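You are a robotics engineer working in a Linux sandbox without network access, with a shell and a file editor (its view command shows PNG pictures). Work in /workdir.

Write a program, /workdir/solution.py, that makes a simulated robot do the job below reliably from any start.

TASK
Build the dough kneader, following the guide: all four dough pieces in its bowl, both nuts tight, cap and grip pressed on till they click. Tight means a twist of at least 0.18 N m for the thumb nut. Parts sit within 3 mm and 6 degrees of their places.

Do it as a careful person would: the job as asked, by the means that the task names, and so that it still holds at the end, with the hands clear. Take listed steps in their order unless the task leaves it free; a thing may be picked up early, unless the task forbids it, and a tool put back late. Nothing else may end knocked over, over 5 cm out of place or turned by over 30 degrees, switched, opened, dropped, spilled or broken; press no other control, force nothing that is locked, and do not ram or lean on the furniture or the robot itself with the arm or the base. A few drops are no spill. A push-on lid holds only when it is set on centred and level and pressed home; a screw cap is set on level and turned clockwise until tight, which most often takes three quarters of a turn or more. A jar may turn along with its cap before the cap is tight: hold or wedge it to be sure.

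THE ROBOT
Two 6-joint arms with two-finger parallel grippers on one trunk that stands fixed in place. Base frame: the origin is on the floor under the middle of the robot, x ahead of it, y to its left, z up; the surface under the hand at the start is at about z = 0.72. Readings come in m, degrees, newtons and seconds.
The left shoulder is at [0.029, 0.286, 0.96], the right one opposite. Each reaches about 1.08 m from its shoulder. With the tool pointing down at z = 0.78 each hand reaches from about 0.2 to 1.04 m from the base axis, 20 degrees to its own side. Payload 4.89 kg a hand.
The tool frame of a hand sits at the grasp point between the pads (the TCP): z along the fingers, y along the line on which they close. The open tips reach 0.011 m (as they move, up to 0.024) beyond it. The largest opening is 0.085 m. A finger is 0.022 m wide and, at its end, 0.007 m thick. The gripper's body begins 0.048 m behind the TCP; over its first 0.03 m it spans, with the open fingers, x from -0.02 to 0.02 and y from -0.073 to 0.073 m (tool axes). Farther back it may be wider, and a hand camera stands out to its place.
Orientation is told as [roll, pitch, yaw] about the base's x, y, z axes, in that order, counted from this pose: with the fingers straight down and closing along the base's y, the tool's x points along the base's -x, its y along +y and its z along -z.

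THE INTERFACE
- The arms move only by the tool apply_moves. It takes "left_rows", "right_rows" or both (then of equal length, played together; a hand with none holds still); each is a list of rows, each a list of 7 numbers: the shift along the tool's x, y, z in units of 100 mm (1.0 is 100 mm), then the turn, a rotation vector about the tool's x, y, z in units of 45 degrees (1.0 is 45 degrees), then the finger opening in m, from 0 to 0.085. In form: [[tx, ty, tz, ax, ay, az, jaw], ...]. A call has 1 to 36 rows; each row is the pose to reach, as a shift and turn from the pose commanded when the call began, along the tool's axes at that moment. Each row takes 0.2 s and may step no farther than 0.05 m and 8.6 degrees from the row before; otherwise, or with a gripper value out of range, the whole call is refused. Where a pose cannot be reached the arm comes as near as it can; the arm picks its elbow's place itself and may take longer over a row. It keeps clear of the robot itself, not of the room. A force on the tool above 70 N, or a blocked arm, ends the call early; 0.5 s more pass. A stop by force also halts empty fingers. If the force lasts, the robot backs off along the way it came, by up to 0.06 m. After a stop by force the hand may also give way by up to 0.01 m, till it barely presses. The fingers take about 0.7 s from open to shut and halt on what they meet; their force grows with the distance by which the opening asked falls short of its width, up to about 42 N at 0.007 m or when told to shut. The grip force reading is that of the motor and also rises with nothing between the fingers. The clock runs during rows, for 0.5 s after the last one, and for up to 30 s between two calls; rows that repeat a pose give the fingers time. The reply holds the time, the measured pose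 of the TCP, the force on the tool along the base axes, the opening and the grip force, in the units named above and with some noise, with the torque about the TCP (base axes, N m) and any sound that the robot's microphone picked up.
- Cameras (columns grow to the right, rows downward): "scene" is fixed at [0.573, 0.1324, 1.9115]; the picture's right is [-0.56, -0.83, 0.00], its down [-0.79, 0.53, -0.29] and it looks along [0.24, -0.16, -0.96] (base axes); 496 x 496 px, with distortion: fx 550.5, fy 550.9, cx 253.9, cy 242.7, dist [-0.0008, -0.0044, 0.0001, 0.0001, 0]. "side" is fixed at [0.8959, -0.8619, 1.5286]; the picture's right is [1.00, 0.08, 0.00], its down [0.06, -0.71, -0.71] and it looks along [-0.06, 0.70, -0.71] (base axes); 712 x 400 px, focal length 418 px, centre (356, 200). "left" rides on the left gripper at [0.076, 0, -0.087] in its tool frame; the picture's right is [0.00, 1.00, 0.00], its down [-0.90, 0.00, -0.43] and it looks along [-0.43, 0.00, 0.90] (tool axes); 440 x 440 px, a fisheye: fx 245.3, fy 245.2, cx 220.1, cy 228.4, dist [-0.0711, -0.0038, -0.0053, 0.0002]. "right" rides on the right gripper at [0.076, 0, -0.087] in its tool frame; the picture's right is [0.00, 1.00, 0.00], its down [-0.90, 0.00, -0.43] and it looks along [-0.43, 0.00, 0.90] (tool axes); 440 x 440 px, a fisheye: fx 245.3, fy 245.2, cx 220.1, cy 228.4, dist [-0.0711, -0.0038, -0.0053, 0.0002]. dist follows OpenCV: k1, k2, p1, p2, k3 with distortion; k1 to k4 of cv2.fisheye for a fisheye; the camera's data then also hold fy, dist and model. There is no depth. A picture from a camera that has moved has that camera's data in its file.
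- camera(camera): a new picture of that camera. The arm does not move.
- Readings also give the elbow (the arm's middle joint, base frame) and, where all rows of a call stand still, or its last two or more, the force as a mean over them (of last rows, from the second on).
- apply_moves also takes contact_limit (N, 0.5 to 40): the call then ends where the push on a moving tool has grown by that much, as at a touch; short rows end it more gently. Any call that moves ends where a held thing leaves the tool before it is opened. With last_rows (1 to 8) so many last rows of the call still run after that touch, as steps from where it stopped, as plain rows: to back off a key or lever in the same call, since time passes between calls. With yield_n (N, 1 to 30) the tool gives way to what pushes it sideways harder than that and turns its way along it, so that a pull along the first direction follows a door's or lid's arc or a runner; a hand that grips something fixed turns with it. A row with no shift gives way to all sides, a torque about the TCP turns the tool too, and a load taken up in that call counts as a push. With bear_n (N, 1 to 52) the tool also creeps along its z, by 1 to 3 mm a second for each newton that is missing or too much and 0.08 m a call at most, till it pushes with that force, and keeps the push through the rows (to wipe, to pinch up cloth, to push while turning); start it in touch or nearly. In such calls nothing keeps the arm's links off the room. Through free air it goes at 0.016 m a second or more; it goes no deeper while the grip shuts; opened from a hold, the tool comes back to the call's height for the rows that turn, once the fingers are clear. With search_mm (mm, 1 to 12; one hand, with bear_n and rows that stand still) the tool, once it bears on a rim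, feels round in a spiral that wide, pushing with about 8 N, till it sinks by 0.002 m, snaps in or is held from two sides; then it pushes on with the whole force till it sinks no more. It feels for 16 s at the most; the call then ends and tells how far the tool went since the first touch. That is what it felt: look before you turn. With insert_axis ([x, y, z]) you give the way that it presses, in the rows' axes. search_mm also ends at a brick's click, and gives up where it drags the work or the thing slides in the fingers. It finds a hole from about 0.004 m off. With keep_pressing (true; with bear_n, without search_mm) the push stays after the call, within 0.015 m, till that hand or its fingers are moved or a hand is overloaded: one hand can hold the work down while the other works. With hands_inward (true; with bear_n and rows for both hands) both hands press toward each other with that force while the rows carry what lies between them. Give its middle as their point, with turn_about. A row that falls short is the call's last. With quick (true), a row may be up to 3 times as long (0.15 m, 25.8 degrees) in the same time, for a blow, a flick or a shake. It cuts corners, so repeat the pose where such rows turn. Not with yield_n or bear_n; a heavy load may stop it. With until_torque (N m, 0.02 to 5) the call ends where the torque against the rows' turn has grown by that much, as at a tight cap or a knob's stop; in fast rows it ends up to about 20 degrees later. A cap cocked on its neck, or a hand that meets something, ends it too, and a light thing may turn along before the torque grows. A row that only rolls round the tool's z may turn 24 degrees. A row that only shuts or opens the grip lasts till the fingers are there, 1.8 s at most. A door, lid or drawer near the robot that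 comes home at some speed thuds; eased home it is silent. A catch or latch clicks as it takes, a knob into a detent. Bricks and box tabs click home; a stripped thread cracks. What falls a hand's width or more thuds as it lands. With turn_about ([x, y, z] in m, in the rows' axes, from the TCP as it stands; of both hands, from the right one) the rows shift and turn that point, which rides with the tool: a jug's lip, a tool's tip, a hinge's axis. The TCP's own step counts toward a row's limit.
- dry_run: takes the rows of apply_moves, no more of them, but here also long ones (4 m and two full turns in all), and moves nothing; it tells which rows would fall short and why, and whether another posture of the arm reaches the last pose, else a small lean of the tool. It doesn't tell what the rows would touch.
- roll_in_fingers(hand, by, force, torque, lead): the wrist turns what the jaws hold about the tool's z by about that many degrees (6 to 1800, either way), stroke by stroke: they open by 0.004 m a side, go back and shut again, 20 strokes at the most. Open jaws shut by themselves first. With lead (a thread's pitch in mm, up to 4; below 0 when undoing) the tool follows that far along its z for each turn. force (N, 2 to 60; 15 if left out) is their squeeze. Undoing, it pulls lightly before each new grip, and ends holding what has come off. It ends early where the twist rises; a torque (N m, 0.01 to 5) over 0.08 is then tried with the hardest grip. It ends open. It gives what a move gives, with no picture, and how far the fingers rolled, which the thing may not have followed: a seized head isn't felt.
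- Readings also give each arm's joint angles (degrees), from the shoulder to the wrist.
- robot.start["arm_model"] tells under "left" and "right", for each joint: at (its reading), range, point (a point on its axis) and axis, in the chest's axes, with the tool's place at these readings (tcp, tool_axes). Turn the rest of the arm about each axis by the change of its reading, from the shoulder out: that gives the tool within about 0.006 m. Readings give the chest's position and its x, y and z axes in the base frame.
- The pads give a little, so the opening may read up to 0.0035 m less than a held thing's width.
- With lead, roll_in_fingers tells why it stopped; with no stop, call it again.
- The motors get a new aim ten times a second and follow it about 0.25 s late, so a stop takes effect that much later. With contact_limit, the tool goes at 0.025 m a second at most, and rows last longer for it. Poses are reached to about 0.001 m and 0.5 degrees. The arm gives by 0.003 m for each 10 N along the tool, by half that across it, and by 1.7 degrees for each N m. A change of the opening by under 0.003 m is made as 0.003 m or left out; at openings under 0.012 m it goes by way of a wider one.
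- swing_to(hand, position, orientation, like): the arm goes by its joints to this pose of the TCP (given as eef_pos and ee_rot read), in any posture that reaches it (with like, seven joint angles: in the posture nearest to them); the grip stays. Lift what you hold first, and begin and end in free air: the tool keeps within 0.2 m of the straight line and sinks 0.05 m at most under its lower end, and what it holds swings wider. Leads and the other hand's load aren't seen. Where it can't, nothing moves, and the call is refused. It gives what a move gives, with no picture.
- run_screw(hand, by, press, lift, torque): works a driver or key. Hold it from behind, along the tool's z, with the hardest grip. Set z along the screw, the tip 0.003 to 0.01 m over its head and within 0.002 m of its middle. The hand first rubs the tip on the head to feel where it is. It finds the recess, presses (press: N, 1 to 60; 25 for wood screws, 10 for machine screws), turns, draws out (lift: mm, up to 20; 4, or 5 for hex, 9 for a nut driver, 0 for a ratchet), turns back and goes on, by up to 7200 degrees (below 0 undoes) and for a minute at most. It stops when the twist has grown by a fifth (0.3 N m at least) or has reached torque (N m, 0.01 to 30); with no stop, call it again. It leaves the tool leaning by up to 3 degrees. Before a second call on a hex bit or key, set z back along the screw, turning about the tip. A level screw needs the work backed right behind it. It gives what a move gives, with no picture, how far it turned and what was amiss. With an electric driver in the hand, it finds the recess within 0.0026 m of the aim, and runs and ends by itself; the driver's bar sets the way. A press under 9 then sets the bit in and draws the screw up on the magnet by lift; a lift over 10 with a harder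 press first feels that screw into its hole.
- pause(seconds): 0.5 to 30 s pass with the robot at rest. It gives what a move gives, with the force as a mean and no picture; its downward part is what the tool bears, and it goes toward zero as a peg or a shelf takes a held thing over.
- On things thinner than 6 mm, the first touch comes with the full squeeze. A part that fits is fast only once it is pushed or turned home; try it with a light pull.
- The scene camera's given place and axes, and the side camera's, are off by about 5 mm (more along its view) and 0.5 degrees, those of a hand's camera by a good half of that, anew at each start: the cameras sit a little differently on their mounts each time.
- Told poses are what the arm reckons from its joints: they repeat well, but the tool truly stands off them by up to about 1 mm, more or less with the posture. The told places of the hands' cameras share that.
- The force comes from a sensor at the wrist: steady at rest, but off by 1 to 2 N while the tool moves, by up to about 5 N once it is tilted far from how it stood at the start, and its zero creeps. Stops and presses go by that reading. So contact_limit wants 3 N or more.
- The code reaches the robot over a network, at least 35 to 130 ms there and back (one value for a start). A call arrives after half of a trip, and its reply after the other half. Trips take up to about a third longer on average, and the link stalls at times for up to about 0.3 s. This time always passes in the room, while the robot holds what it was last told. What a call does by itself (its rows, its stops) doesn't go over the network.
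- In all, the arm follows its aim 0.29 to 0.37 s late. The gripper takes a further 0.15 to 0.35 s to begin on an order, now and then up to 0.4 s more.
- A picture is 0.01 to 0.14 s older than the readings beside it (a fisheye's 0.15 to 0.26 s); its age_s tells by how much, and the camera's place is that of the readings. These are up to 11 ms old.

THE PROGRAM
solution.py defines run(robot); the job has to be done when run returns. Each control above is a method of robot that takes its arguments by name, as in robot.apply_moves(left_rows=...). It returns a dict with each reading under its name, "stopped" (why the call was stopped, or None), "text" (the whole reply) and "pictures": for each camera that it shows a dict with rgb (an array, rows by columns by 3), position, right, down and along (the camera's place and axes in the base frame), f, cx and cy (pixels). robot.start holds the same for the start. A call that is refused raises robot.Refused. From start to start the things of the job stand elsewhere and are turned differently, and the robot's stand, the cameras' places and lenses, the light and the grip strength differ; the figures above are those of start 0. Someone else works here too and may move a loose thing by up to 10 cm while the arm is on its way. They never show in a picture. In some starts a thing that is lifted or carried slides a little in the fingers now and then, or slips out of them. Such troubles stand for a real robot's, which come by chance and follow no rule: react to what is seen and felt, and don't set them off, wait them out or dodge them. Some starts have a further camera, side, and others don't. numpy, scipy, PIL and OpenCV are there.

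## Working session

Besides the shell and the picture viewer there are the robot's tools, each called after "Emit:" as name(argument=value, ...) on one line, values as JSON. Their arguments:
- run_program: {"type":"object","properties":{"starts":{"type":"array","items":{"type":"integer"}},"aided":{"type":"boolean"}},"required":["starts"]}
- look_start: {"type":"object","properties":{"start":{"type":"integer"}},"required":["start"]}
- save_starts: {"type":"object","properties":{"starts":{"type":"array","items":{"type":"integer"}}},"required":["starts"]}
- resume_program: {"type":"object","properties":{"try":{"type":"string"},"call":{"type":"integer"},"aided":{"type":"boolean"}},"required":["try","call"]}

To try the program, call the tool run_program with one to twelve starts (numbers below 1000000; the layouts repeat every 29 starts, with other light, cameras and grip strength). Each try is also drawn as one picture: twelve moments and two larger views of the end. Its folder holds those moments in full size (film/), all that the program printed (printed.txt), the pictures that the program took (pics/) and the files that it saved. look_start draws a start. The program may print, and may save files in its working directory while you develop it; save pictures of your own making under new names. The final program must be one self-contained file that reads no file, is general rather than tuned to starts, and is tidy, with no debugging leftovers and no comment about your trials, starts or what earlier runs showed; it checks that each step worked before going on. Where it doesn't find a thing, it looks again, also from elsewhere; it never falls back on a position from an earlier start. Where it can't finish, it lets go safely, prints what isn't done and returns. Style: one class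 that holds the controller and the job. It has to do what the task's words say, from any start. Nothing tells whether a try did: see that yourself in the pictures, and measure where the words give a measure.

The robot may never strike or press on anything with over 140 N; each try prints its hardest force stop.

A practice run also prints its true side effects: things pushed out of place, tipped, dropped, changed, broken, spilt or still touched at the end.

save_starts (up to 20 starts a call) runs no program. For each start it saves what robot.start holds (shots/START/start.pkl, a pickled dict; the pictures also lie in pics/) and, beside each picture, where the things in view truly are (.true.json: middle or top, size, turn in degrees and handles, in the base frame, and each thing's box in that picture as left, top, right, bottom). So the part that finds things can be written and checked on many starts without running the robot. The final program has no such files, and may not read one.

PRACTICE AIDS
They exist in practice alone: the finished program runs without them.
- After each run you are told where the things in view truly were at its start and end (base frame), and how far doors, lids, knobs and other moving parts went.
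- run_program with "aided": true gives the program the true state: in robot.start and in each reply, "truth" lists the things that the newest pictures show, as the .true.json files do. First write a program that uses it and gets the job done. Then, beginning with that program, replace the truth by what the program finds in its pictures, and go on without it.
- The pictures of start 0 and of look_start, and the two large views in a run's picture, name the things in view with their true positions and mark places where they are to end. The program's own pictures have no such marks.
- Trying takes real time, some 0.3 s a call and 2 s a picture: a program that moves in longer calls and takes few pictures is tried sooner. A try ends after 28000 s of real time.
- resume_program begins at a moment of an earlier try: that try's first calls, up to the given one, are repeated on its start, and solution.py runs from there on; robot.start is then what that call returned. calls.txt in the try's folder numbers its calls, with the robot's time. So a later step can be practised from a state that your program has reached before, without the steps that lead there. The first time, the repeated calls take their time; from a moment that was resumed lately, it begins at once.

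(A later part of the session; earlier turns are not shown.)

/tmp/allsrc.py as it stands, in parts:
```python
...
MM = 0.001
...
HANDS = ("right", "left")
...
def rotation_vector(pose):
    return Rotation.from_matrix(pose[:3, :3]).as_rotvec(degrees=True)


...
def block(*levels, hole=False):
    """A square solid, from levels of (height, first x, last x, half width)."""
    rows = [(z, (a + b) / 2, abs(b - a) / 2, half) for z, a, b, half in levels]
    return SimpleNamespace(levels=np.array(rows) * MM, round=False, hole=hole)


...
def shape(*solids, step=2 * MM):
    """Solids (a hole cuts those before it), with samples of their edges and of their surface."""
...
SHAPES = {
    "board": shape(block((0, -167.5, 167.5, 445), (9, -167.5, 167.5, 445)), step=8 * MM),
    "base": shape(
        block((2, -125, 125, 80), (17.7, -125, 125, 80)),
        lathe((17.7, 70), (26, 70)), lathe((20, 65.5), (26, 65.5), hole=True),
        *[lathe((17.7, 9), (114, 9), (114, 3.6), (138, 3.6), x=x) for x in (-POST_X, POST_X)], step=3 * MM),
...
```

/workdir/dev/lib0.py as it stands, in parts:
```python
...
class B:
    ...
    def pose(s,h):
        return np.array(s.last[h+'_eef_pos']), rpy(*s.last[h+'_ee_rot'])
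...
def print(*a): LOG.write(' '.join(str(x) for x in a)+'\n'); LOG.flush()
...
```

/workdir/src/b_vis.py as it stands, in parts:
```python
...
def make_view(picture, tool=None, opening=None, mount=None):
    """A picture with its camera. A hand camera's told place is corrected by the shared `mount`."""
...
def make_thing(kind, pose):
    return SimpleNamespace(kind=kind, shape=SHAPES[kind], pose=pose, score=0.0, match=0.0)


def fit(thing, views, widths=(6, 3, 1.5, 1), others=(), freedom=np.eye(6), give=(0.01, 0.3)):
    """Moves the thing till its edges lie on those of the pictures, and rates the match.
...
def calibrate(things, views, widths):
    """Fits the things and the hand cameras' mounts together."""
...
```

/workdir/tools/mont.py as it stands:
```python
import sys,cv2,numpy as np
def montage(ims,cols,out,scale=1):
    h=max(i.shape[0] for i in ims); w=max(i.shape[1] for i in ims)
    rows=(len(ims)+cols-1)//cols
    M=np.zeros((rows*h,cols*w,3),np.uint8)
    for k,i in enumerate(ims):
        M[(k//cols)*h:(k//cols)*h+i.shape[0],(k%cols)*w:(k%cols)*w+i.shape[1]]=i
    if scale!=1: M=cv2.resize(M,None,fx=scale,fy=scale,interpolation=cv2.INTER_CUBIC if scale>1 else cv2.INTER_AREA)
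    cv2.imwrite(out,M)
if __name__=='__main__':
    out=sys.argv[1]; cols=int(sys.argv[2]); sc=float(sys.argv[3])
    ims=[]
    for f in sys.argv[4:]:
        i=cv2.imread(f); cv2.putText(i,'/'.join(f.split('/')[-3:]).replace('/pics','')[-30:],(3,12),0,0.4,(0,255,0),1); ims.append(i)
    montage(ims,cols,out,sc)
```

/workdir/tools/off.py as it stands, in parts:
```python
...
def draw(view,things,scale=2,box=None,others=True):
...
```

Emit:
run_program(starts=[29,30,31,34,36,38,40,43,44,53,55,52], aided=true)

```text
start 29: the program ran to its end; ended at 225 s after 118 calls; force stops 0; side effects: none; picture: runs/012_start29/film.png
truly, at the start (base frame, m): kneader base middle [0.747, -0.055, 0.796], turned -19.0 degrees; kneader bowl middle [0.969, 0.199, 0.769], turned -100.0 degrees; dough paddle middle [1.017, -0.275, 0.797], turned -90.0 degrees; dough piece middle [0.739, 0.224, 0.739], turned 81.0 degrees; dough piece middle [0.761, 0.337, 0.745], turned 176.0 degrees; dough piece middle [0.822, 0.196, 0.745], turned 50.0 degrees; dough piece middle [0.83, 0.124, 0.745], turned 120.0 degrees; cross bar middle [0.922, -0.34, 0.735], turned -90.0 degrees; brass bush middle [0.731, -0.483, 0.73], turned -12.0 degrees; crank arm middle [0.843, -0.263, 0.747], turned -120.0 degrees; thumb nut middle [1.061, -0.375, 0.738], turned 101.0 degrees; thumb nut middle [1.067, -0.484, 0.738], turned 68.0 degrees; red cap middle [0.817, -0.387, 0.736], turned -35.0 degrees; wooden grip middle [0.881, 0.38, 0.741], turned 93.0 degrees
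truly, at the end (base frame, m): kneader base middle [0.747, -0.055, 0.796], turned -19.0 degrees; kneader bowl middle [0.969, 0.199, 0.769], turned -100.0 degrees; dough paddle middle [1.017, -0.275, 0.797], turned -90.0 degrees; dough piece middle [0.739, 0.224, 0.739], turned 81.0 degrees; dough piece middle [0.761, 0.337, 0.745], turned 176.0 degrees; dough piece middle [0.822, 0.196, 0.745], turned 50.0 degrees; dough piece middle [0.83, 0.124, 0.745], turned 120.0 degrees; cross bar middle [0.922, -0.34, 0.735], turned -90.0 degrees; brass bush middle [0.731, -0.483, 0.73], turned -12.0 degrees; crank arm middle [0.843, -0.263, 0.747], turned -120.0 degrees; thumb nut middle [1.061, -0.375, 0.738], turned 101.0 degrees; thumb nut middle [1.067, -0.484, 0.738], turned 68.0 degrees; red cap middle [0.817, -0.387, 0.736], turned -35.0 degrees; wooden grip middle [0.881, 0.38, 0.741], turned 93.0 degrees; orange t-shirt middle [0.943, -0.646, 0.752], its own corners (two of the hem, then the upper outer ends) [[0.864, -0.651, 0.721], [0.936, -0.642, 0.721], [0.992, -0.744, 0.721], [0.888, -0.569, 0.721]], the middle of its top edge [1.027, -0.668, 0.725], 21% lying open; napkin middle [0.712, 0.538, 0.72], its own corners [[0.578, 0.675, 0.721], [0.574, 0.414, 0.721], [0.837, 0.407, 0.721], [0.841, 0.667, 0.722]], 100% lying open
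truly, parts that move: kitchen scale tare button slides from 0 (shut) to 2 (open) mm: -0 at the start, -0 to -0 on the way, -0 at the end

start 30: the program ran to its end; ended at 252 s after 120 calls; force stops 0; side effects: none; picture: runs/012_start30/film.png
truly, at the start (base frame, m): kneader base middle [0.546, -0.546, 0.798], turned -135.0 degrees; kneader bowl middle [0.769, -0.408, 0.769], turned -135.0 degrees; dough paddle middle [0.454, -0.772, 0.797], turned -135.0 degrees; dough piece middle [0.694, -0.143, 0.74], turned -46.0 degrees; dough piece middle [0.764, -0.233, 0.745], turned -144.0 degrees; dough piece middle [0.623, -0.268, 0.745], turned -54.0 degrees; dough piece middle [0.493, -0.312, 0.737], turned 5.0 degrees; cross bar middle [0.341, -0.751, 0.735], turned -135.0 degrees; brass bush middle [0.109, -0.751, 0.734], turned -60.0 degrees; crank arm middle [0.35, -0.666, 0.747], turned 38.0 degrees; thumb nut middle [0.489, -0.832, 0.738], turned -62.0 degrees; thumb nut middle [0.351, -0.956, 0.738], turned -103.0 degrees; red cap middle [0.12, -0.845, 0.727], turned -68.0 degrees; wooden grip middle [0.832, -0.216, 0.741], turned 153.0 degrees; grey work board middle [0.546, -0.546, 0.724], turned -135.0 degrees
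truly, at the end (base frame, m): kneader base middle [0.546, -0.546, 0.798], turned -135.0 degrees; kneader bowl middle [0.769, -0.408, 0.769], turned -135.0 degrees; dough paddle middle [0.454, -0.772, 0.797], turned -135.0 degrees; dough piece middle [0.694, -0.143, 0.74], turned -46.0 degrees; dough piece middle [0.764, -0.233, 0.745], turned -144.0 degrees; dough piece middle [0.623, -0.268, 0.745], turned -54.0 degrees; dough piece middle [0.493, -0.312, 0.737], turned 5.0 degrees; cross bar middle [0.341, -0.751, 0.735], turned -135.0 degrees; brass bush middle [0.109, -0.751, 0.734], turned -60.0 degrees; crank arm middle [0.35, -0.666, 0.747], turned 38.0 degrees; thumb nut middle [0.489, -0.832, 0.738], turned -62.0 degrees; thumb nut middle [0.351, -0.956, 0.738], turned -103.0 degrees; red cap middle [0.12, -0.845, 0.727], turned -68.0 degrees; wooden grip middle [0.832, -0.216, 0.741], turned 153.0 degrees; orange t-shirt middle [0.14, -0.982, 0.752], its own corners (two of the hem, then the upper outer ends) [[0.08, -0.929, 0.721], [0.137, -0.974, 0.721], [0.105, -1.086, 0.721], [0.155, -0.889, 0.721]], the middle of its top edge [0.183, -1.057, 0.725], 21% lying open

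start 31: the program ran to its end; ended at 234 s after 119 calls; force stops 0; side effects: none; picture: runs/012_start31/film.png
truly, at the start (base frame, m): kneader base middle [0.761, -0.18, 0.798], turned 14.0 degrees; kneader bowl middle [0.882, 0.105, 0.769], turned -90.0 degrees; dough paddle middle [0.917, -0.375, 0.797], turned -90.0 degrees; dough piece middle [0.699, 0.191, 0.745], turned -48.0 degrees; dough piece middle [0.611, 0.173, 0.736], turned -19.0 degrees; dough piece middle [0.644, 0.071, 0.74], turned 79.0 degrees; dough piece middle [0.75, -0.008, 0.745], turned -105.0 degrees; cross bar middle [0.822, -0.44, 0.735], turned -90.0 degrees; brass bush middle [0.581, -0.445, 0.73], turned -115.0 degrees; crank arm middle [0.63, -0.355, 0.743], turned -54.0 degrees; thumb nut middle [0.915, -0.538, 0.738], turned 130.0 degrees; thumb nut middle [1.011, -0.407, 0.733], turned 83.0 degrees; red cap middle [0.716, -0.579, 0.736], turned 33.0 degrees; wooden grip middle [0.874, 0.276, 0.741], turned -41.0 degrees
truly, at the end (base frame, m): kneader base middle [0.761, -0.18, 0.798], turned 14.0 degrees; kneader bowl middle [0.882, 0.105, 0.769], turned -90.0 degrees; dough paddle middle [0.917, -0.375, 0.797], turned -90.0 degrees; dough piece middle [0.699, 0.191, 0.745], turned -48.0 degrees; dough piece middle [0.611, 0.173, 0.736], turned -19.0 degrees; dough piece middle [0.644, 0.071, 0.74], turned 79.0 degrees; dough piece middle [0.75, -0.008, 0.745], turned -105.0 degrees; cross bar middle [0.822, -0.44, 0.735], turned -90.0 degrees; brass bush middle [0.581, -0.445, 0.73], turned -115.0 degrees; crank arm middle [0.63, -0.355, 0.743], turned -54.0 degrees; thumb nut middle [0.915, -0.538, 0.738], turned 130.0 degrees; thumb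 nut middle [1.011, -0.407, 0.733], turned 83.0 degrees; red cap middle [0.716, -0.579, 0.736], turned 33.0 degrees; wooden grip middle [0.874, 0.276, 0.741], turned -41.0 degrees; orange t-shirt middle [0.843, -0.746, 0.752], its own corners (two of the hem, then the upper outer ends) [[0.764, -0.751, 0.721], [0.836, -0.742, 0.721], [0.892, -0.844, 0.721], [0.788, -0.669, 0.721]], the middle of its top edge [0.927, -0.768, 0.725], 21% lying open; napkin middle [0.612, 0.438, 0.72], its own corners [[0.478, 0.575, 0.721], [0.474, 0.315, 0.721], [0.737, 0.307, 0.721], [0.741, 0.567, 0.722]], 100% lying open
truly, parts that move: kitchen scale tare button slides from 0 (shut) to 2 (open) mm: -0 at the start, -0 to -0 on the way, -0 at the end

start 34: the program ran to its end; ended at 232 s after 119 calls; force stops 0; side effects: none; picture: runs/012_start34/film.png
truly, at the start (base frame, m): kneader base middle [0.815, -0.122, 0.798], turned -176.0 degrees; kneader bowl middle [0.882, 0.105, 0.769], turned -90.0 degrees; dough paddle middle [0.917, -0.375, 0.797], turned -90.0 degrees; dough piece middle [0.771, 0.234, 0.745], turned -63.0 degrees; dough piece middle [0.646, 0.26, 0.74], turned -67.0 degrees; dough piece middle [0.724, 0.078, 0.745], turned -101.0 degrees; dough piece middle [0.597, -0.07, 0.736], turned 37.0 degrees; cross bar middle [0.822, -0.44, 0.735], turned -90.0 degrees; brass bush middle [0.637, -0.464, 0.734], turned 25.0 degrees; crank arm middle [0.669, -0.293, 0.747], turned 44.0 degrees; thumb nut middle [0.989, -0.595, 0.733], turned 50.0 degrees; thumb nut middle [0.918, -0.606, 0.733], turned 173.0 degrees; red cap middle [0.733, -0.512, 0.736], turned -110.0 degrees; wooden grip middle [0.906, 0.23, 0.741], turned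 -8.0 degrees
truly, at the end (base frame, m): kneader base middle [0.815, -0.122, 0.798], turned -176.0 degrees; kneader bowl middle [0.882, 0.105, 0.769], turned -90.0 degrees; dough paddle middle [0.917, -0.375, 0.797], turned -90.0 degrees; dough piece middle [0.771, 0.234, 0.745], turned -63.0 degrees; dough piece middle [0.646, 0.26, 0.74], turned -67.0 degrees; dough piece middle [0.724, 0.078, 0.745], turned -101.0 degrees; dough piece middle [0.597, -0.07, 0.736], turned 37.0 degrees; cross bar middle [0.822, -0.44, 0.735], turned -90.0 degrees; brass bush middle [0.637, -0.464, 0.734], turned 25.0 degrees; crank arm middle [0.669, -0.293, 0.747], turned 44.0 degrees; thumb nut middle [0.989, -0.595, 0.733], turned 50.0 degrees; thumb nut middle [0.918, -0.606, 0.733], turned 173.0 degrees; red cap middle [0.733, -0.512, 0.736], turned -110.0 degrees; wooden grip middle [0.906, 0.23, 0.741], turned -8.0 degrees; orange t-shirt middle [0.843, -0.746, 0.752], its own corners (two of the hem, then the upper outer ends) [[0.764, -0.751, 0.721], [0.836, -0.742, 0.721], [0.892, -0.844, 0.721], [0.788, -0.669, 0.721]], the middle of its top edge [0.927, -0.768, 0.725], 21% lying open; napkin middle [0.612, 0.438, 0.72], its own corners [[0.478, 0.575, 0.721], [0.474, 0.315, 0.721], [0.737, 0.307, 0.721], [0.741, 0.567, 0.722]], 100% lying open
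truly, parts that move: kitchen scale tare button slides from 0 (shut) to 2 (open) mm: -0 at the start, -0 to -0 on the way, -0 at the end

start 36: the program ran to its end; ended at 244 s after 122 calls; force stops 0; side effects: none; picture: runs/012_start36/film.png
truly, at the start (base frame, m): kneader base middle [0.801, -0.165, 0.798], turned -6.0 degrees; kneader bowl middle [0.882, 0.105, 0.769], turned -90.0 degrees; dough paddle middle [0.917, -0.375, 0.797], turned -90.0 degrees; dough piece middle [0.568, 0.146, 0.736], turned 8.0 degrees; dough piece middle [0.639, 0.253, 0.739], turned -133.0 degrees; dough piece middle [0.644, 0.103, 0.74], turned 112.0 degrees; dough piece middle [0.598, 0.001, 0.736], turned -172.0 degrees; cross bar middle [0.791, -0.503, 0.735], turned -96.0 degrees; brass bush middle [0.67, -0.637, 0.73], turned -1.0 degrees; crank arm middle [0.61, -0.357, 0.738], turned 87.0 degrees; thumb nut middle [1.005, -0.478, 0.729], turned 76.0 degrees; thumb nut middle [0.93, -0.58, 0.738], turned -13.0 degrees; red cap middle [0.708, -0.643, 0.727], turned 137.0 degrees; wooden grip middle [0.85, 0.271, 0.741], turned -157.0 degrees
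truly, at the end (base frame, m): kneader base middle [0.801, -0.165, 0.798], turned -6.0 degrees; kneader bowl middle [0.882, 0.105, 0.769], turned -90.0 degrees; dough paddle middle [0.917, -0.375, 0.797], turned -90.0 degrees; dough piece middle [0.568, 0.146, 0.736], turned 8.0 degrees; dough piece middle [0.639, 0.253, 0.739], turned -133.0 degrees; dough piece middle [0.644, 0.103, 0.74], turned 112.0 degrees; dough piece middle [0.598, 0.001, 0.736], turned -172.0 degrees; cross bar middle [0.791, -0.503, 0.735], turned -96.0 degrees; brass bush middle [0.67, -0.637, 0.73], turned -1.0 degrees; crank arm middle [0.61, -0.357, 0.738], turned 87.0 degrees; thumb nut middle [1.005, -0.478, 0.729], turned 76.0 degrees; thumb nut middle [0.93, -0.58, 0.738], turned -13.0 degrees; red cap middle [0.708, -0.643, 0.727], turned 137.0 degrees; wooden grip middle [0.85, 0.271, 0.741], turned -157.0 degrees; orange t-shirt middle [0.843, -0.746, 0.752], its own corners (two of the hem, then the upper outer ends) [[0.764, -0.75, 0.721], [0.836, -0.742, 0.721], [0.892, -0.844, 0.721], [0.788, -0.669, 0.721]], the middle of its top edge [0.927, -0.768, 0.725], 21% lying open; napkin middle [0.611, 0.439, 0.72], its own corners [[0.478, 0.575, 0.721], [0.474, 0.315, 0.721], [0.737, 0.308, 0.721], [0.741, 0.568, 0.722]], 100% lying open
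truly, parts that move: kitchen scale tare button slides from 0 (shut) to 2 (open) mm: -0 at the start, -0 to -0 on the way, -0 at the end

start 38: the program ran to its end; ended at 231 s after 119 calls; force stops 0; side effects: none; picture: runs/012_start38/film.png
truly, at the start (base frame, m): kneader base middle [0.872, -0.05, 0.798], turned -90.0 degrees; kneader bowl middle [0.917, 0.212, 0.769], turned 99.0 degrees; dough paddle middle [0.967, -0.275, 0.797], turned -90.0 degrees; dough piece middle [0.694, 0.214, 0.74], turned -42.0 degrees; dough piece middle [0.695, 0.339, 0.74], turned 15.0 degrees; dough piece middle [0.779, 0.179, 0.745], turned 57.0 degrees; dough piece middle [0.695, -0.015, 0.74], turned -121.0 degrees; cross bar middle [0.872, -0.34, 0.735], turned -90.0 degrees; brass bush middle [0.707, -0.536, 0.73], turned 82.0 degrees; crank arm middle [0.754, -0.174, 0.747], turned -97.0 degrees; thumb nut middle [1.016, -0.431, 0.738], turned -89.0 degrees; thumb nut middle [1.01, -0.484, 0.738], turned -67.0 degrees; red cap middle [0.728, -0.411, 0.736], turned 133.0 degrees; wooden grip middle [0.933, 0.436, 0.732], turned -126.0 degrees
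truly, at the end (base frame, m): kneader base middle [0.872, -0.05, 0.798], turned -90.0 degrees; kneader bowl middle [0.917, 0.212, 0.769], turned 99.0 degrees; dough paddle middle [0.967, -0.275, 0.797], turned -90.0 degrees; dough piece middle [0.694, 0.214, 0.74], turned -42.0 degrees; dough piece middle [0.695, 0.339, 0.74], turned 15.0 degrees; dough piece middle [0.779, 0.179, 0.745], turned 57.0 degrees; dough piece middle [0.695, -0.015, 0.74], turned -121.0 degrees; cross bar middle [0.872, -0.34, 0.735], turned -90.0 degrees; brass bush middle [0.707, -0.536, 0.73], turned 82.0 degrees; crank arm middle [0.754, -0.174, 0.747], turned -97.0 degrees; thumb nut middle [1.016, -0.431, 0.738], turned -89.0 degrees; thumb nut middle [1.01, -0.484, 0.738], turned -67.0 degrees; red cap middle [0.728, -0.411, 0.736], turned 133.0 degrees; wooden grip middle [0.933, 0.436, 0.732], turned -126.0 degrees; orange t-shirt middle [0.893, -0.646, 0.752], its own corners (two of the hem, then the upper outer ends) [[0.814, -0.651, 0.721], [0.886, -0.642, 0.721], [0.942, -0.744, 0.721], [0.838, -0.569, 0.721]], the middle of its top edge [0.977, -0.668, 0.725], 21% lying open; napkin middle [0.662, 0.538, 0.72], its own corners [[0.528, 0.675, 0.721], [0.524, 0.414, 0.721], [0.787, 0.407, 0.721], [0.791, 0.667, 0.722]], 100% lying open
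truly, parts that move: kitchen scale tare button slides from 0 (shut) to 2 (open) mm: -0 at the start, -0 to -0 on the way, -0 at the end

start 40: the program ran to its end; ended at 245 s after 120 calls; force stops 0; side effects: none; picture: runs/012_start40/film.png
truly, at the start (base frame, m): kneader base middle [0.822, -0.05, 0.798], turned -90.0 degrees; kneader bowl middle [0.882, 0.205, 0.769], turned -90.0 degrees; dough paddle middle [0.917, -0.275, 0.797], turned -90.0 degrees; dough piece middle [0.675, 0.366, 0.745], turned 36.0 degrees; dough piece middle [0.596, 0.295, 0.735], turned 61.0 degrees; dough piece middle [0.668, 0.155, 0.745], turned -151.0 degrees; dough piece middle [0.699, -0.061, 0.745], turned 45.0 degrees; cross bar middle [0.822, -0.34, 0.735], turned -90.0 degrees; brass bush middle [0.735, -0.504, 0.734], turned -159.0 degrees; crank arm middle [0.658, -0.203, 0.747], turned -30.0 degrees; thumb nut middle [0.969, -0.393, 0.738], turned 80.0 degrees; thumb nut middle [0.917, -0.45, 0.738], turned -90.0 degrees; red cap middle [0.685, -0.413, 0.736], turned 103.0 degrees; wooden grip middle [0.765, 0.449, 0.732], turned 113.0 degrees
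truly, at the end (base frame, m): kneader base middle [0.822, -0.05, 0.798], turned -90.0 degrees; kneader bowl middle [0.882, 0.205, 0.769], turned -90.0 degrees; dough paddle middle [0.917, -0.275, 0.797], turned -90.0 degrees; dough piece middle [0.675, 0.366, 0.745], turned 36.0 degrees; dough piece middle [0.596, 0.295, 0.735], turned 61.0 degrees; dough piece middle [0.668, 0.155, 0.745], turned -151.0 degrees; dough piece middle [0.699, -0.061, 0.745], turned 45.0 degrees; cross bar middle [0.822, -0.34, 0.735], turned -90.0 degrees; brass bush middle [0.735, -0.504, 0.734], turned -159.0 degrees; crank arm middle [0.658, -0.203, 0.747], turned -30.0 degrees; thumb nut middle [0.969, -0.393, 0.738], turned 80.0 degrees; thumb nut middle [0.917, -0.45, 0.738], turned -90.0 degrees; red cap middle [0.685, -0.413, 0.736], turned 103.0 degrees; wooden grip middle [0.765, 0.449, 0.732], turned 113.0 degrees; orange t-shirt middle [0.843, -0.646, 0.752], its own corners (two of the hem, then the upper outer ends) [[0.764, -0.651, 0.721], [0.836, -0.642, 0.721], [0.892, -0.744, 0.721], [0.788, -0.569, 0.721]], the middle of its top edge [0.927, -0.668, 0.725], 21% lying open; napkin middle [0.612, 0.538, 0.72], its own corners [[0.478, 0.675, 0.721], [0.474, 0.415, 0.721], [0.737, 0.407, 0.721], [0.741, 0.667, 0.722]], 100% lying open
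truly, parts that move: kitchen scale tare button slides from 0 (shut) to 2 (open) mm: -0 at the start, -0 to -0 on the way, -0 at the end

start 43: the program ran to its end; ended at 230 s after 120 calls; force stops 0; side effects: none; picture: runs/012_start43/film.png
truly, at the start (base frame, m): kneader base middle [0.723, -0.185, 0.794], turned -5.0 degrees; kneader bowl middle [0.982, 0.105, 0.769], turned -90.0 degrees; dough paddle middle [1.017, -0.375, 0.797], turned -90.0 degrees; dough piece middle [0.661, 0.17, 0.736], turned -129.0 degrees; dough piece middle [0.797, 0.178, 0.745], turned 60.0 degrees; dough piece middle [0.822, 0.096, 0.745], turned 50.0 degrees; dough piece middle [0.811, -0.016, 0.745], turned 17.0 degrees; cross bar middle [0.914, -0.474, 0.735], turned 101.0 degrees; brass bush middle [0.738, -0.534, 0.734], turned -26.0 degrees; crank arm middle [0.763, -0.335, 0.747], turned -45.0 degrees; thumb nut middle [1.08, -0.533, 0.738], turned -42.0 degrees; thumb nut middle [1.075, -0.471, 0.738], turned -152.0 degrees; red cap middle [0.773, -0.626, 0.727], turned 143.0 degrees; wooden grip middle [0.933, 0.345, 0.732], turned -54.0 degrees
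truly, at the end (base frame, m): kneader base middle [0.723, -0.185, 0.794], turned -5.0 degrees; kneader bowl middle [0.982, 0.105, 0.769], turned -90.0 degrees; dough paddle middle [1.017, -0.375, 0.797], turned -90.0 degrees; dough piece middle [0.661, 0.17, 0.736], turned -129.0 degrees; dough piece middle [0.797, 0.178, 0.745], turned 60.0 degrees; dough piece middle [0.822, 0.096, 0.745], turned 50.0 degrees; dough piece middle [0.811, -0.016, 0.745], turned 17.0 degrees; cross bar middle [0.914, -0.474, 0.735], turned 101.0 degrees; brass bush middle [0.738, -0.534, 0.734], turned -26.0 degrees; crank arm middle [0.763, -0.335, 0.747], turned -45.0 degrees; thumb nut middle [1.08, -0.533, 0.738], turned -42.0 degrees; thumb nut middle [1.075, -0.471, 0.738], turned -152.0 degrees; red cap middle [0.773, -0.626, 0.727], turned 143.0 degrees; wooden grip middle [0.933, 0.345, 0.732], turned -54.0 degrees; orange t-shirt middle [0.943, -0.746, 0.752], its own corners (two of the hem, then the upper outer ends) [[0.864, -0.75, 0.721], [0.936, -0.742, 0.721], [0.992, -0.844, 0.721], [0.888, -0.669, 0.721]], the middle of its top edge [1.027, -0.768, 0.725], 21% lying open; napkin middle [0.711, 0.439, 0.72], its own corners [[0.578, 0.575, 0.721], [0.574, 0.315, 0.721], [0.837, 0.308, 0.721], [0.841, 0.568, 0.722]], 100% lying open
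truly, parts that move: kitchen scale tare button slides from 0 (shut) to 2 (open) mm: -0 at the start, -0 to -0 on the way, -0 at the end

start 44: the program ran to its end; ended at 241 s after 120 calls; force stops 0; side effects: none; picture: runs/012_start44/film.png
truly, at the start (base frame, m): kneader base middle [0.718, -0.134, 0.797], turned -176.0 degrees; kneader bowl middle [0.882, 0.155, 0.769], turned -90.0 degrees; dough paddle middle [0.917, -0.325, 0.797], turned -90.0 degrees; dough piece middle [0.755, 0.265, 0.745], turned 132.0 degrees; dough piece middle [0.62, 0.235, 0.737], turned -45.0 degrees; dough piece middle [0.755, 0.147, 0.745], turned -103.0 degrees; dough piece middle [0.675, 0.071, 0.745], turned -169.0 degrees; cross bar middle [0.838, -0.382, 0.735], turned -91.0 degrees; brass bush middle [0.687, -0.424, 0.739], turned 95.0 degrees; crank arm middle [0.684, -0.303, 0.747], turned 73.0 degrees; thumb nut middle [0.995, -0.514, 0.733], turned -175.0 degrees; thumb nut middle [0.933, -0.516, 0.738], turned -14.0 degrees; red cap middle [0.684, -0.589, 0.727], turned -54.0 degrees; wooden grip middle [0.68, 0.331, 0.741], turned 171.0 degrees
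truly, at the end (base frame, m): kneader base middle [0.718, -0.134, 0.797], turned -176.0 degrees; kneader bowl middle [0.882, 0.155, 0.769], turned -90.0 degrees; dough paddle middle [0.917, -0.325, 0.797], turned -90.0 degrees; dough piece middle [0.755, 0.265, 0.745], turned 132.0 degrees; dough piece middle [0.62, 0.235, 0.737], turned -45.0 degrees; dough piece middle [0.755, 0.147, 0.745], turned -103.0 degrees; dough piece middle [0.675, 0.071, 0.745], turned -169.0 degrees; cross bar middle [0.838, -0.382, 0.735], turned -91.0 degrees; brass bush middle [0.687, -0.424, 0.739], turned 95.0 degrees; crank arm middle [0.684, -0.303, 0.747], turned 73.0 degrees; thumb nut middle [0.995, -0.514, 0.733], turned -175.0 degrees; thumb nut middle [0.933, -0.516, 0.738], turned -14.0 degrees; red cap middle [0.684, -0.589, 0.727], turned -54.0 degrees; wooden grip middle [0.68, 0.331, 0.741], turned 171.0 degrees; orange t-shirt middle [0.843, -0.696, 0.752], its own corners (two of the hem, then the upper outer ends) [[0.764, -0.7, 0.721], [0.836, -0.692, 0.721], [0.892, -0.794, 0.721], [0.788, -0.619, 0.721]], the middle of its top edge [0.927, -0.718, 0.725], 21% lying open; napkin middle [0.611, 0.489, 0.72], its own corners [[0.478, 0.625, 0.721], [0.474, 0.365, 0.721], [0.737, 0.358, 0.721], [0.741, 0.618, 0.722]], 100% lying open
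truly, parts that move: kitchen scale tare button slides from 0 (shut) to 2 (open) mm: -0 at the start, -0 to -0 on the way, -0 at the end

start 53: the program ran to its end; ended at 245 s after 120 calls; force stops 0; side effects: none; picture: runs/012_start53/film.png
truly, at the start (base frame, m): kneader base middle [0.822, -0.05, 0.798], turned -90.0 degrees; kneader bowl middle [0.876, 0.256, 0.769], turned 175.0 degrees; dough paddle middle [0.917, -0.275, 0.797], turned -90.0 degrees; dough piece middle [0.743, 0.326, 0.745], turned 8.0 degrees; dough piece middle [0.605, 0.233, 0.736], turned -48.0 degrees; dough piece middle [0.697, 0.193, 0.745], turned -38.0 degrees; dough piece middle [0.693, 0.057, 0.745], turned -60.0 degrees; cross bar middle [0.855, -0.332, 0.735], turned 84.0 degrees; brass bush middle [0.611, -0.349, 0.73], turned 159.0 degrees; crank arm middle [0.68, -0.159, 0.747], turned -10.0 degrees; thumb nut middle [0.98, -0.484, 0.738], turned 94.0 degrees; thumb nut middle [0.981, -0.437, 0.738], turned -64.0 degrees; red cap middle [0.678, -0.487, 0.736], turned 19.0 degrees; wooden grip middle [0.654, 0.434, 0.733], turned 139.0 degrees; orange t-shirt middle [0.843, -0.646, 0.752], its own corners (two of the hem, then the upper outer ends) [[0.764, -0.65, 0.721], [0.836, -0.642, 0.721], [0.892, -0.744, 0.721], [0.788, -0.569, 0.721]], the middle of its top edge [0.927, -0.668, 0.725], 21% lying open
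truly, at the end (base frame, m): kneader base middle [0.822, -0.05, 0.798], turned -90.0 degrees; kneader bowl middle [0.876, 0.256, 0.769], turned 175.0 degrees; dough paddle middle [0.917, -0.275, 0.797], turned -90.0 degrees; dough piece middle [0.743, 0.326, 0.745], turned 8.0 degrees; dough piece middle [0.605, 0.233, 0.736], turned -48.0 degrees; dough piece middle [0.697, 0.193, 0.745], turned -38.0 degrees; dough piece middle [0.693, 0.057, 0.745], turned -60.0 degrees; cross bar middle [0.855, -0.332, 0.735], turned 84.0 degrees; brass bush middle [0.611, -0.349, 0.73], turned 159.0 degrees; crank arm middle [0.68, -0.159, 0.747], turned -10.0 degrees; thumb nut middle [0.98, -0.484, 0.738], turned 94.0 degrees; thumb nut middle [0.981, -0.437, 0.738], turned -64.0 degrees; red cap middle [0.678, -0.487, 0.736], turned 19.0 degrees; wooden grip middle [0.654, 0.434, 0.733], turned 139.0 degrees; orange t-shirt middle [0.843, -0.646, 0.752], its own corners (two of the hem, then the upper outer ends) [[0.764, -0.65, 0.721], [0.836, -0.642, 0.721], [0.892, -0.744, 0.721], [0.788, -0.569, 0.721]], the middle of its top edge [0.927, -0.668, 0.725], 21% lying open; napkin middle [0.611, 0.539, 0.72], its own corners [[0.478, 0.675, 0.721], [0.474, 0.415, 0.721], [0.737, 0.408, 0.721], [0.741, 0.668, 0.722]], 100% lying open
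truly, parts that move: kitchen scale tare button slides from 0 (shut) to 2 (open) mm: -0 at the start, -0 to -0 on the way, -0 at the end

start 55: the program ran to its end; ended at 231 s after 119 calls; force stops 0; side effects: none; picture: runs/012_start55/film.png
truly, at the start (base frame, m): kneader base middle [0.872, -0.1, 0.798], turned -90.0 degrees; kneader bowl middle [0.932, 0.155, 0.769], turned -90.0 degrees; dough paddle middle [0.967, -0.325, 0.797], turned -90.0 degrees; dough piece middle [0.794, 0.2, 0.745], turned 132.0 degrees; dough piece middle [0.689, 0.247, 0.739], turned -27.0 degrees; dough piece middle [0.737, 0.137, 0.745], turned 10.0 degrees; dough piece middle [0.709, -0.109, 0.745], turned 36.0 degrees; cross bar middle [0.872, -0.39, 0.735], turned -90.0 degrees; brass bush middle [0.642, -0.469, 0.73], turned -69.0 degrees; crank arm middle [0.685, -0.001, 0.743], turned -109.0 degrees; thumb nut middle [1.046, -0.44, 0.733], turned 108.0 degrees; thumb nut middle [1.027, -0.525, 0.738], turned -144.0 degrees; red cap middle [0.791, -0.58, 0.727], turned -92.0 degrees; wooden grip middle [0.877, 0.316, 0.741], turned 39.0 degrees
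truly, at the end (base frame, m): kneader base middle [0.872, -0.1, 0.798], turned -90.0 degrees; kneader bowl middle [0.932, 0.155, 0.769], turned -90.0 degrees; dough paddle middle [0.967, -0.325, 0.797], turned -90.0 degrees; dough piece middle [0.794, 0.2, 0.745], turned 132.0 degrees; dough piece middle [0.689, 0.247, 0.739], turned -27.0 degrees; dough piece middle [0.737, 0.137, 0.745], turned 10.0 degrees; dough piece middle [0.709, -0.109, 0.745], turned 36.0 degrees; cross bar middle [0.872, -0.39, 0.735], turned -90.0 degrees; brass bush middle [0.642, -0.469, 0.73], turned -69.0 degrees; crank arm middle [0.685, -0.001, 0.743], turned -109.0 degrees; thumb nut middle [1.046, -0.44, 0.733], turned 108.0 degrees; thumb nut middle [1.027, -0.525, 0.738], turned -144.0 degrees; red cap middle [0.791, -0.58, 0.727], turned -92.0 degrees; wooden grip middle [0.877, 0.316, 0.741], turned 39.0 degrees; orange t-shirt middle [0.893, -0.696, 0.752], its own corners (two of the hem, then the upper outer ends) [[0.814, -0.701, 0.721], [0.886, -0.692, 0.721], [0.942, -0.794, 0.721], [0.838, -0.619, 0.721]], the middle of its top edge [0.977, -0.718, 0.725], 21% lying open; napkin middle [0.662, 0.488, 0.72], its own corners [[0.528, 0.625, 0.721], [0.524, 0.364, 0.721], [0.787, 0.357, 0.721], [0.791, 0.617, 0.722]], 100% lying open
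truly, parts that move: kitchen scale tare button slides from 0 (shut) to 2 (open) mm: -0 at the start, -0 to -0 on the way, -0 at the end

start 52: the program ran to its end; ended at 237 s after 119 calls; force stops 0; side effects: none; picture: runs/012_start52/film.png
truly, at the start (base frame, m): kneader base middle [0.822, -0.15, 0.798], turned -90.0 degrees; kneader bowl middle [0.882, 0.105, 0.769], turned -90.0 degrees; dough paddle middle [0.917, -0.375, 0.797], turned -90.0 degrees; dough piece middle [0.645, 0.251, 0.74], turned -82.0 degrees; dough piece middle [0.589, 0.179, 0.736], turned -138.0 degrees; dough piece middle [0.763, 0.083, 0.745], turned -82.0 degrees; dough piece middle [0.62, -0.132, 0.736], turned -89.0 degrees; cross bar middle [0.822, -0.44, 0.735], turned -90.0 degrees; brass bush middle [0.687, -0.494, 0.739], turned -162.0 degrees; crank arm middle [0.686, -0.231, 0.747], turned 98.0 degrees; thumb nut middle [0.996, -0.522, 0.733], turned -43.0 degrees; thumb nut middle [0.967, -0.574, 0.738], turned 95.0 degrees; red cap middle [0.692, -0.622, 0.727], turned 29.0 degrees; wooden grip middle [0.874, 0.289, 0.741], turned 2.0 degrees
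truly, at the end (base frame, m): kneader base middle [0.822, -0.15, 0.798], turned -90.0 degrees; kneader bowl middle [0.882, 0.105, 0.769], turned -90.0 degrees; dough paddle middle [0.917, -0.375, 0.797], turned -90.0 degrees; dough piece middle [0.645, 0.251, 0.74], turned -82.0 degrees; dough piece middle [0.589, 0.179, 0.736], turned -138.0 degrees; dough piece middle [0.763, 0.083, 0.745], turned -82.0 degrees; dough piece middle [0.62, -0.132, 0.736], turned -89.0 degrees; cross bar middle [0.822, -0.44, 0.735], turned -90.0 degrees; brass bush middle [0.687, -0.494, 0.739], turned -162.0 degrees; crank arm middle [0.686, -0.231, 0.747], turned 98.0 degrees; thumb nut middle [0.996, -0.522, 0.733], turned -43.0 degrees; thumb nut middle [0.967, -0.574, 0.738], turned 95.0 degrees; red cap middle [0.692, -0.622, 0.727], turned 29.0 degrees; wooden grip middle [0.874, 0.289, 0.741], turned 2.0 degrees; orange t-shirt middle [0.843, -0.746, 0.752], its own corners (two of the hem, then the upper outer ends) [[0.764, -0.75, 0.721], [0.836, -0.742, 0.721], [0.892, -0.844, 0.721], [0.788, -0.669, 0.721]], the middle of its top edge [0.927, -0.768, 0.725], 21% lying open; napkin middle [0.611, 0.439, 0.72], its own corners [[0.478, 0.575, 0.721], [0.474, 0.315, 0.721], [0.737, 0.308, 0.721], [0.741, 0.568, 0.722]], 100% lying open
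truly, parts that move: kitchen scale tare button slides from 0 (shut) to 2 (open) mm: -0 at the start, -0 to -0 on the way, -0 at the end
```

```bash
cd /workdir; cat >> tools/off.py <<'E'
NAMES={'kneader base':'base','kneader bowl':'bowl','dough paddle':'paddle','dough piece':'dough','cross bar':'bar','brass bush':'bush','crank arm':'crank','thumb nut':'nut','red cap':'cap','wooden grip':'grip'}
def load(d):
    D=pickle.load(open(d+'/survey.pkl','rb')); mounts={h:np.eye(4) for h in HANDS}
    for r in D['views']:
        r['v']=make_view(r['p'],r['tool'],r['w'],mounts[r['hand']])
    D['mounts']=mounts; D['survey']=[r['v'] for r in D['views'] if r['tag']=='survey']
    D['close']={i:[r['v'] for r in D['views'] if r['tag']==i] for i in range(len(D['things']))}
    D['B']=make_thing('board',D['board']); return D
def mstr(m): return ' '.join(f'{x:5.1f}' for x in m[:3,3]*1e3)+' |'+' '.join(f'{x:5.2f}' for x in rotation_vector(m))
RUNS=sorted(glob.glob('/workdir/runs/012_*'))
E
cat > /tmp/t.py <<'E'
import sys; sys.path.insert(0,'/workdir/tools')
from off import *
ims=[]
for d in RUNS:
    t=time.time(); D=load(d); t1=time.time()-t; b=D['B']; V=D['survey']
    calibrate([b],V,(8,5,3,2,1.5,1))
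    fit(b,V,(1,))
    print(d[-7:],len(V),b.pose[:3,3].round(4),rotation_vector(b.pose).round(2),round(b.match,2),'R',mstr(D['mounts']['right']),'L',mstr(D['mounts']['left']),round(t1,1),round(time.time()-t,1))
    if d==RUNS[0]: montage([draw(v,[b],1) for v in V],5,'v/a.png',0.9)
E
python3 /tmp/t.py
```

```text
start29 20 [ 0.9266 -0.0472  0.7193] [ 0.54  1.01 -0.02] 0.41 R   1.4   2.9   2.1 | 0.53  0.29  0.09 L  -9.4 -26.5 -14.0 |-3.83  1.45  0.39 1.9 2.5
start30 20 [ 0.552  -0.5452  0.7193] [  0.4    1.38 -44.93] 0.54 R   0.5   1.0  -2.9 |-0.30 -0.23 -0.42 L   0.0   0.0   0.0 | 0.00  0.00  0.00 1.7 2.2
start31 20 [ 0.8241 -0.1462  0.7053] [ 0.22  1.17 -0.19] 0.43 R   2.3  -0.3  10.2 | 0.07  0.05 -0.10 L  -5.5 -29.1   5.3 |-2.45  0.68  0.49 1.5 2.0
start34 20 [ 0.8254 -0.1462  0.6798] [ 0.16  1.1  -0.04] 0.48 R   2.1 -13.7  35.4 |-0.33  0.05 -0.14 L  -0.5 -25.9  25.8 |-1.05  0.29 -0.37 1.6 2.1
start36 20 [ 0.8238 -0.1472  0.7106] [ 0.29  1.52 -0.19] 0.5 R   3.1   0.7   1.5 |-0.23 -0.12  0.09 L  -1.0 -13.2  10.7 |-0.70  0.07  0.24 1.6 2.1
start38 20 [ 0.8756 -0.0562  0.714 ] [0.12 0.78 0.03] 0.5 R  -0.6  -1.4   9.0 | 0.11 -0.08 -0.01 L  -0.4  -1.3   4.3 | 0.05 -0.19 -0.28 1.6 2.2
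start40 20 [ 0.8255 -0.0467  0.7179] [ 0.05  1.03 -0.06] 0.51 R   4.5   3.9   1.4 |-0.01 -0.19 -0.52 L   0.3  -4.4   3.7 |-0.43 -0.28 -0.18 1.7 2.2
start43 20 [ 0.925  -0.1454  0.7196] [ 0.09  0.02 -0.14] 0.42 R  -0.5   0.9   5.5 |-0.05  0.21 -0.15 L  -0.1  -3.8  -5.9 |-0.68  0.08 -0.15 1.7 2.2
start44 20 [ 0.8251 -0.0931  0.7084] [-0.27  1.04  0.1 ] 0.42 R   2.0  -4.8   1.1 |-0.13 -0.01 -0.65 L   0.7 -15.0   8.7 |-2.27  0.56 -0.42 1.7 2.2
start52 20 [ 0.8245 -0.1561  0.7124] [ 0.28  0.89 -0.1 ] 0.54 R   0.9  -3.5   6.7 |-0.35 -0.11  0.05 L   3.1  -1.4   2.9 | 0.25 -0.28 -0.17 1.5 2.0
start53 20 [ 0.8243 -0.046   0.7129] [-0.15  0.86 -0.11] 0.55 R   3.5  -2.8   4.6 |-0.01  0.01  0.01 L  -1.3  -0.5  -8.7 |-0.11  0.26 -0.29 1.5 2.0
start55 20 [ 0.8729 -0.0947  0.7182] [-0.02  1.39 -0.27] 0.49 R  -1.2   2.4   0.2 |-0.39  0.18 -0.28 L   2.1   3.5   0.9 | 0.19 -0.02  0.37 1.5 2.0
```

View /workdir/v/a.png

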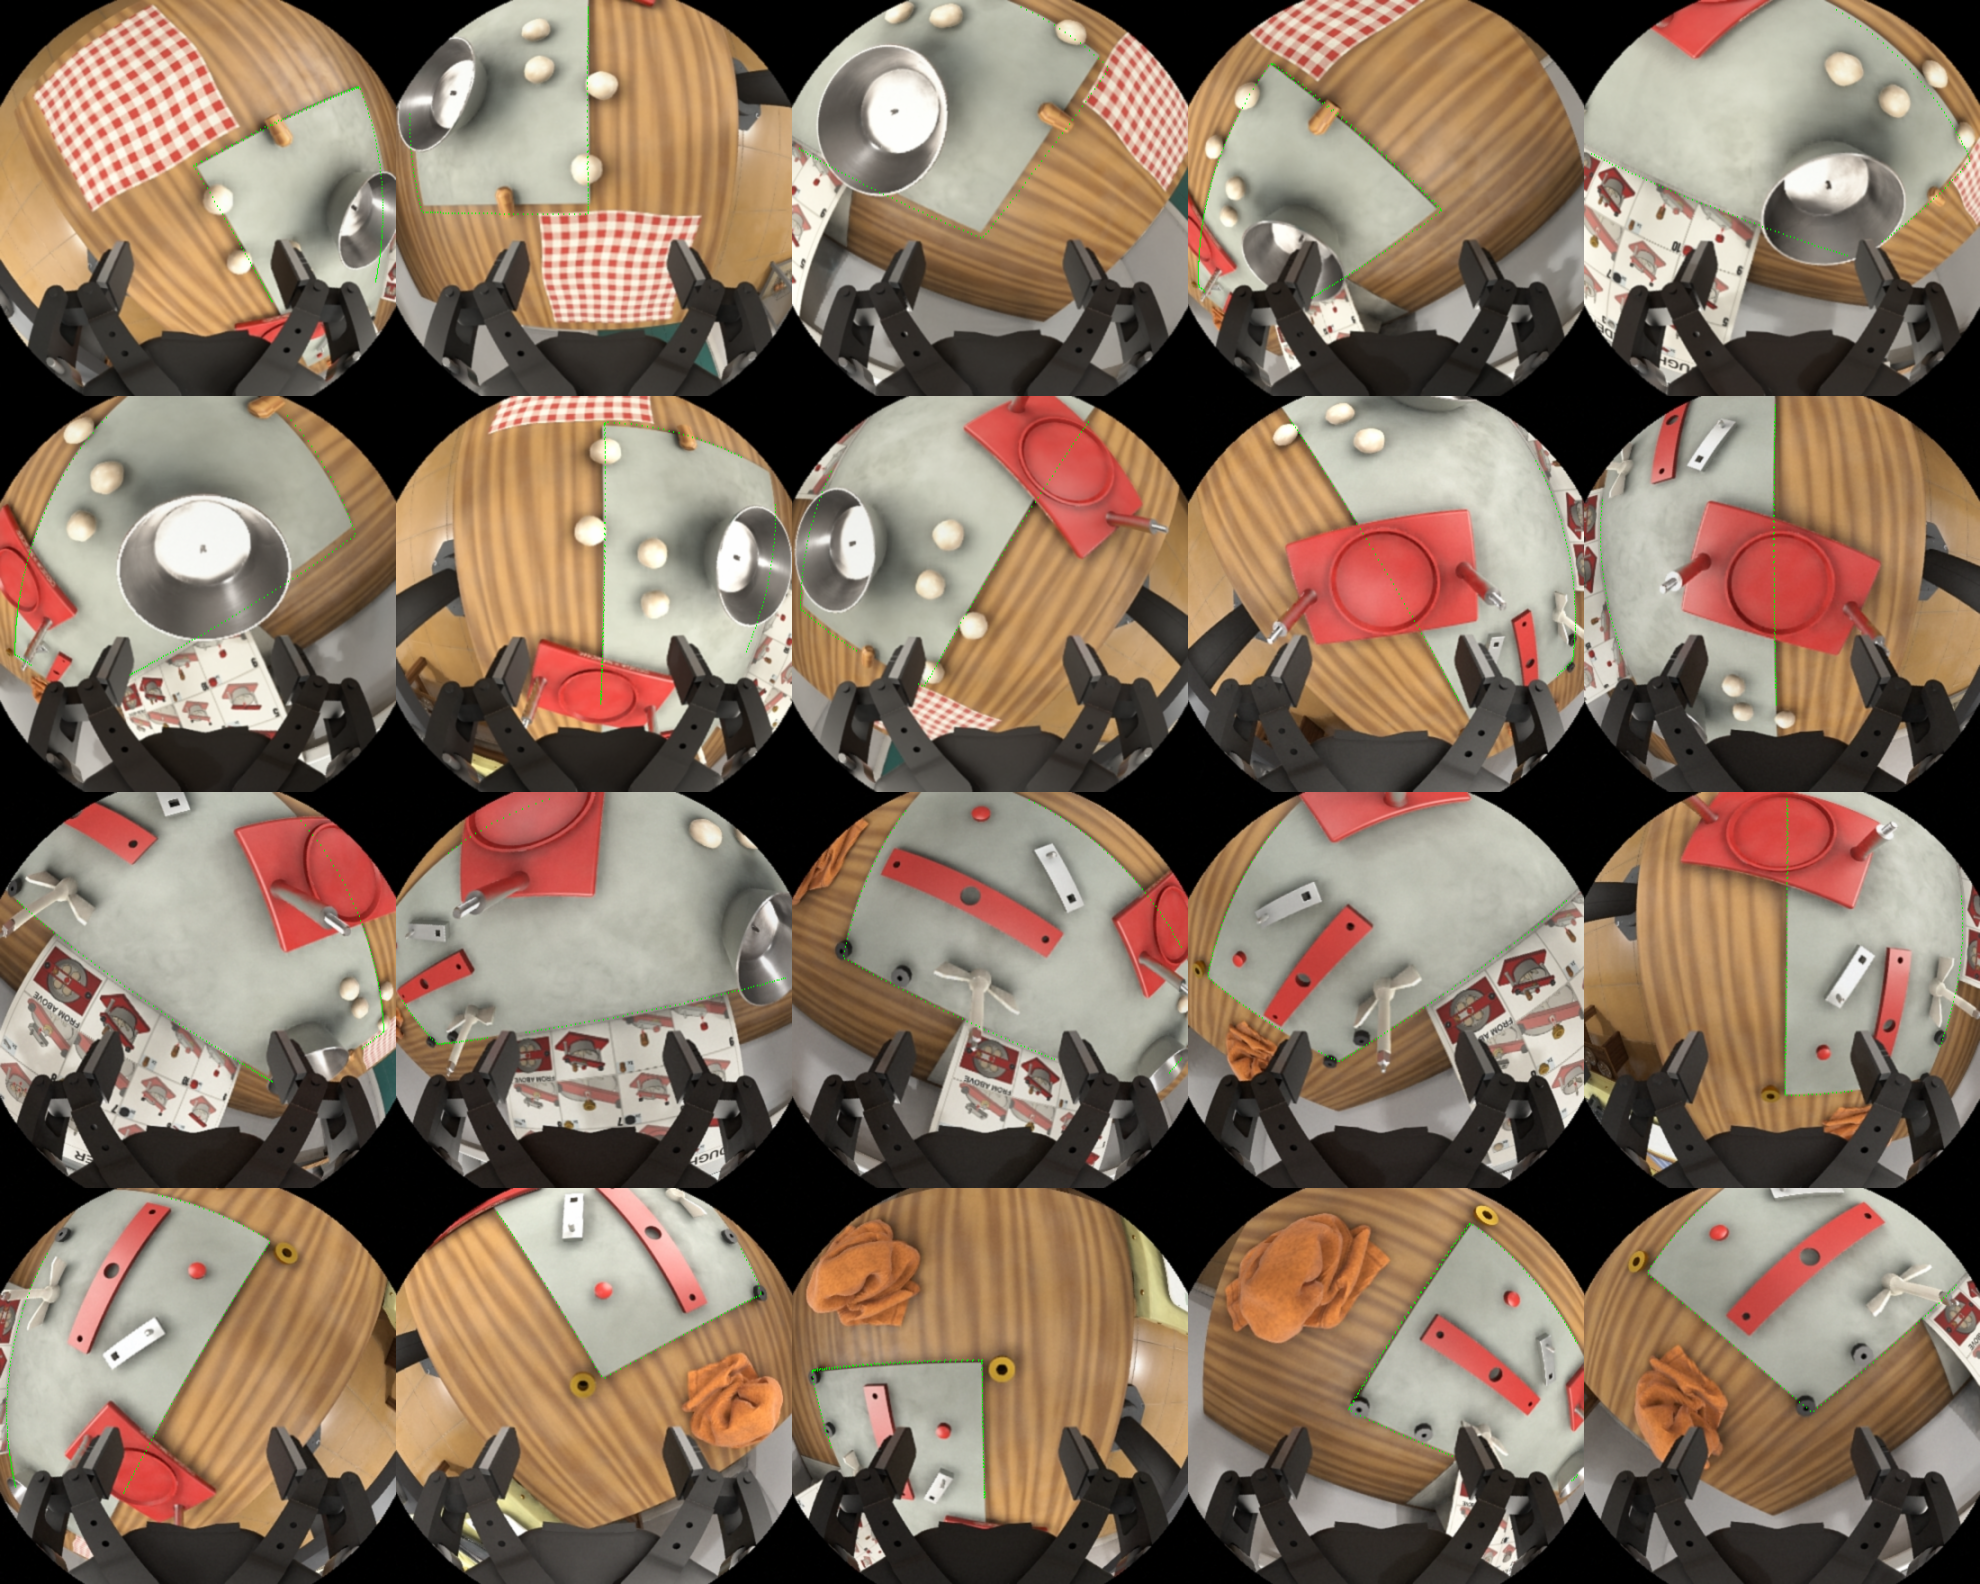

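```bash
cd /workdir; cat > /tmp/t.py <<'E'
import sys; sys.path.insert(0,'/workdir/tools')
from off import *
Ds=[load(d) for d in RUNS[:6]]
for hx,hy in ((165,440),(162.5,440),(165,435),(165,442.5),(160,440),(167.5,440)):
  SHAPES['board']=shape(block((0,-hx,hx,hy),(9,-hx,hx,hy)),step=8*MM); out=[]
  for D in Ds:
    for m in D['mounts'].values(): m[:]=np.eye(4)
    b=make_thing('board',D['board']); V=D['survey']
    calibrate([b],V,(8,5,3,2,1.5,1)); fit(b,V,(1,)); out.append(b.match)
    if (hx,hy)==(165,440): print(b.pose[:3,3].round(4),rotation_vector(b.pose).round(2),round(b.match,2),'R',mstr(D['mounts']['right']),'L',mstr(D['mounts']['left']))
  print(hx,hy,np.round(out,2))
E
python3 /tmp/t.py
```

```text
[ 0.9235 -0.0508  0.7182] [-0.02  0.07  0.13] 0.53 R   2.2   0.9   1.9 | 0.23  0.12  0.02 L  -1.3  -2.4  -3.0 |-0.17 -0.16  0.23
[ 0.5465 -0.5474  0.7205] [ 3.000e-02 -9.000e-02 -4.496e+01] 0.64 R   0.0   0.5  -0.1 |-0.19 -0.15 -0.40 L   0.0   0.0   0.0 | 0.00  0.00  0.00
[ 0.822  -0.1501  0.722 ] [ 0.2  -0.01 -0.16] 0.55 R   2.1   2.9  -1.9 |-0.03  0.06 -0.14 L  -0.5  -0.9  -3.4 | 0.03 -0.17  0.14
[ 0.823  -0.15    0.7139] [-0.02  0.33  0.04] 0.63 R   1.7  -3.2   5.7 |-0.34  0.09 -0.08 L   0.7  -5.7   1.6 |-0.06  0.04 -0.11
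[ 0.8217 -0.1499  0.7183] [ 0.23  0.29 -0.2 ] 0.61 R   2.7   0.7  -2.1 |-0.31 -0.05  0.12 L   0.3   2.2   5.2 |-0.04 -0.14  0.10
[ 0.8733 -0.0504  0.7172] [-0.05  0.13  0.06] 0.59 R  -0.8  -1.6   8.4 | 0.19 -0.07 -0.05 L  -0.6  -2.2   2.5 |-0.23 -0.14 -0.31
165 440 [0.53 0.64 0.55 0.63 0.61 0.59]
162.5 440 [0.51 0.6  0.52 0.59 0.59 0.56]
165 435 [0.42 0.57 0.49 0.55 0.5  0.5 ]
165 442.5 [0.47 0.58 0.49 0.56 0.56 0.54]
160 440 [0.46 0.54 0.48 0.54 0.54 0.5 ]
167.5 440 [0.47 0.59 0.51 0.57 0.55 0.54]
```

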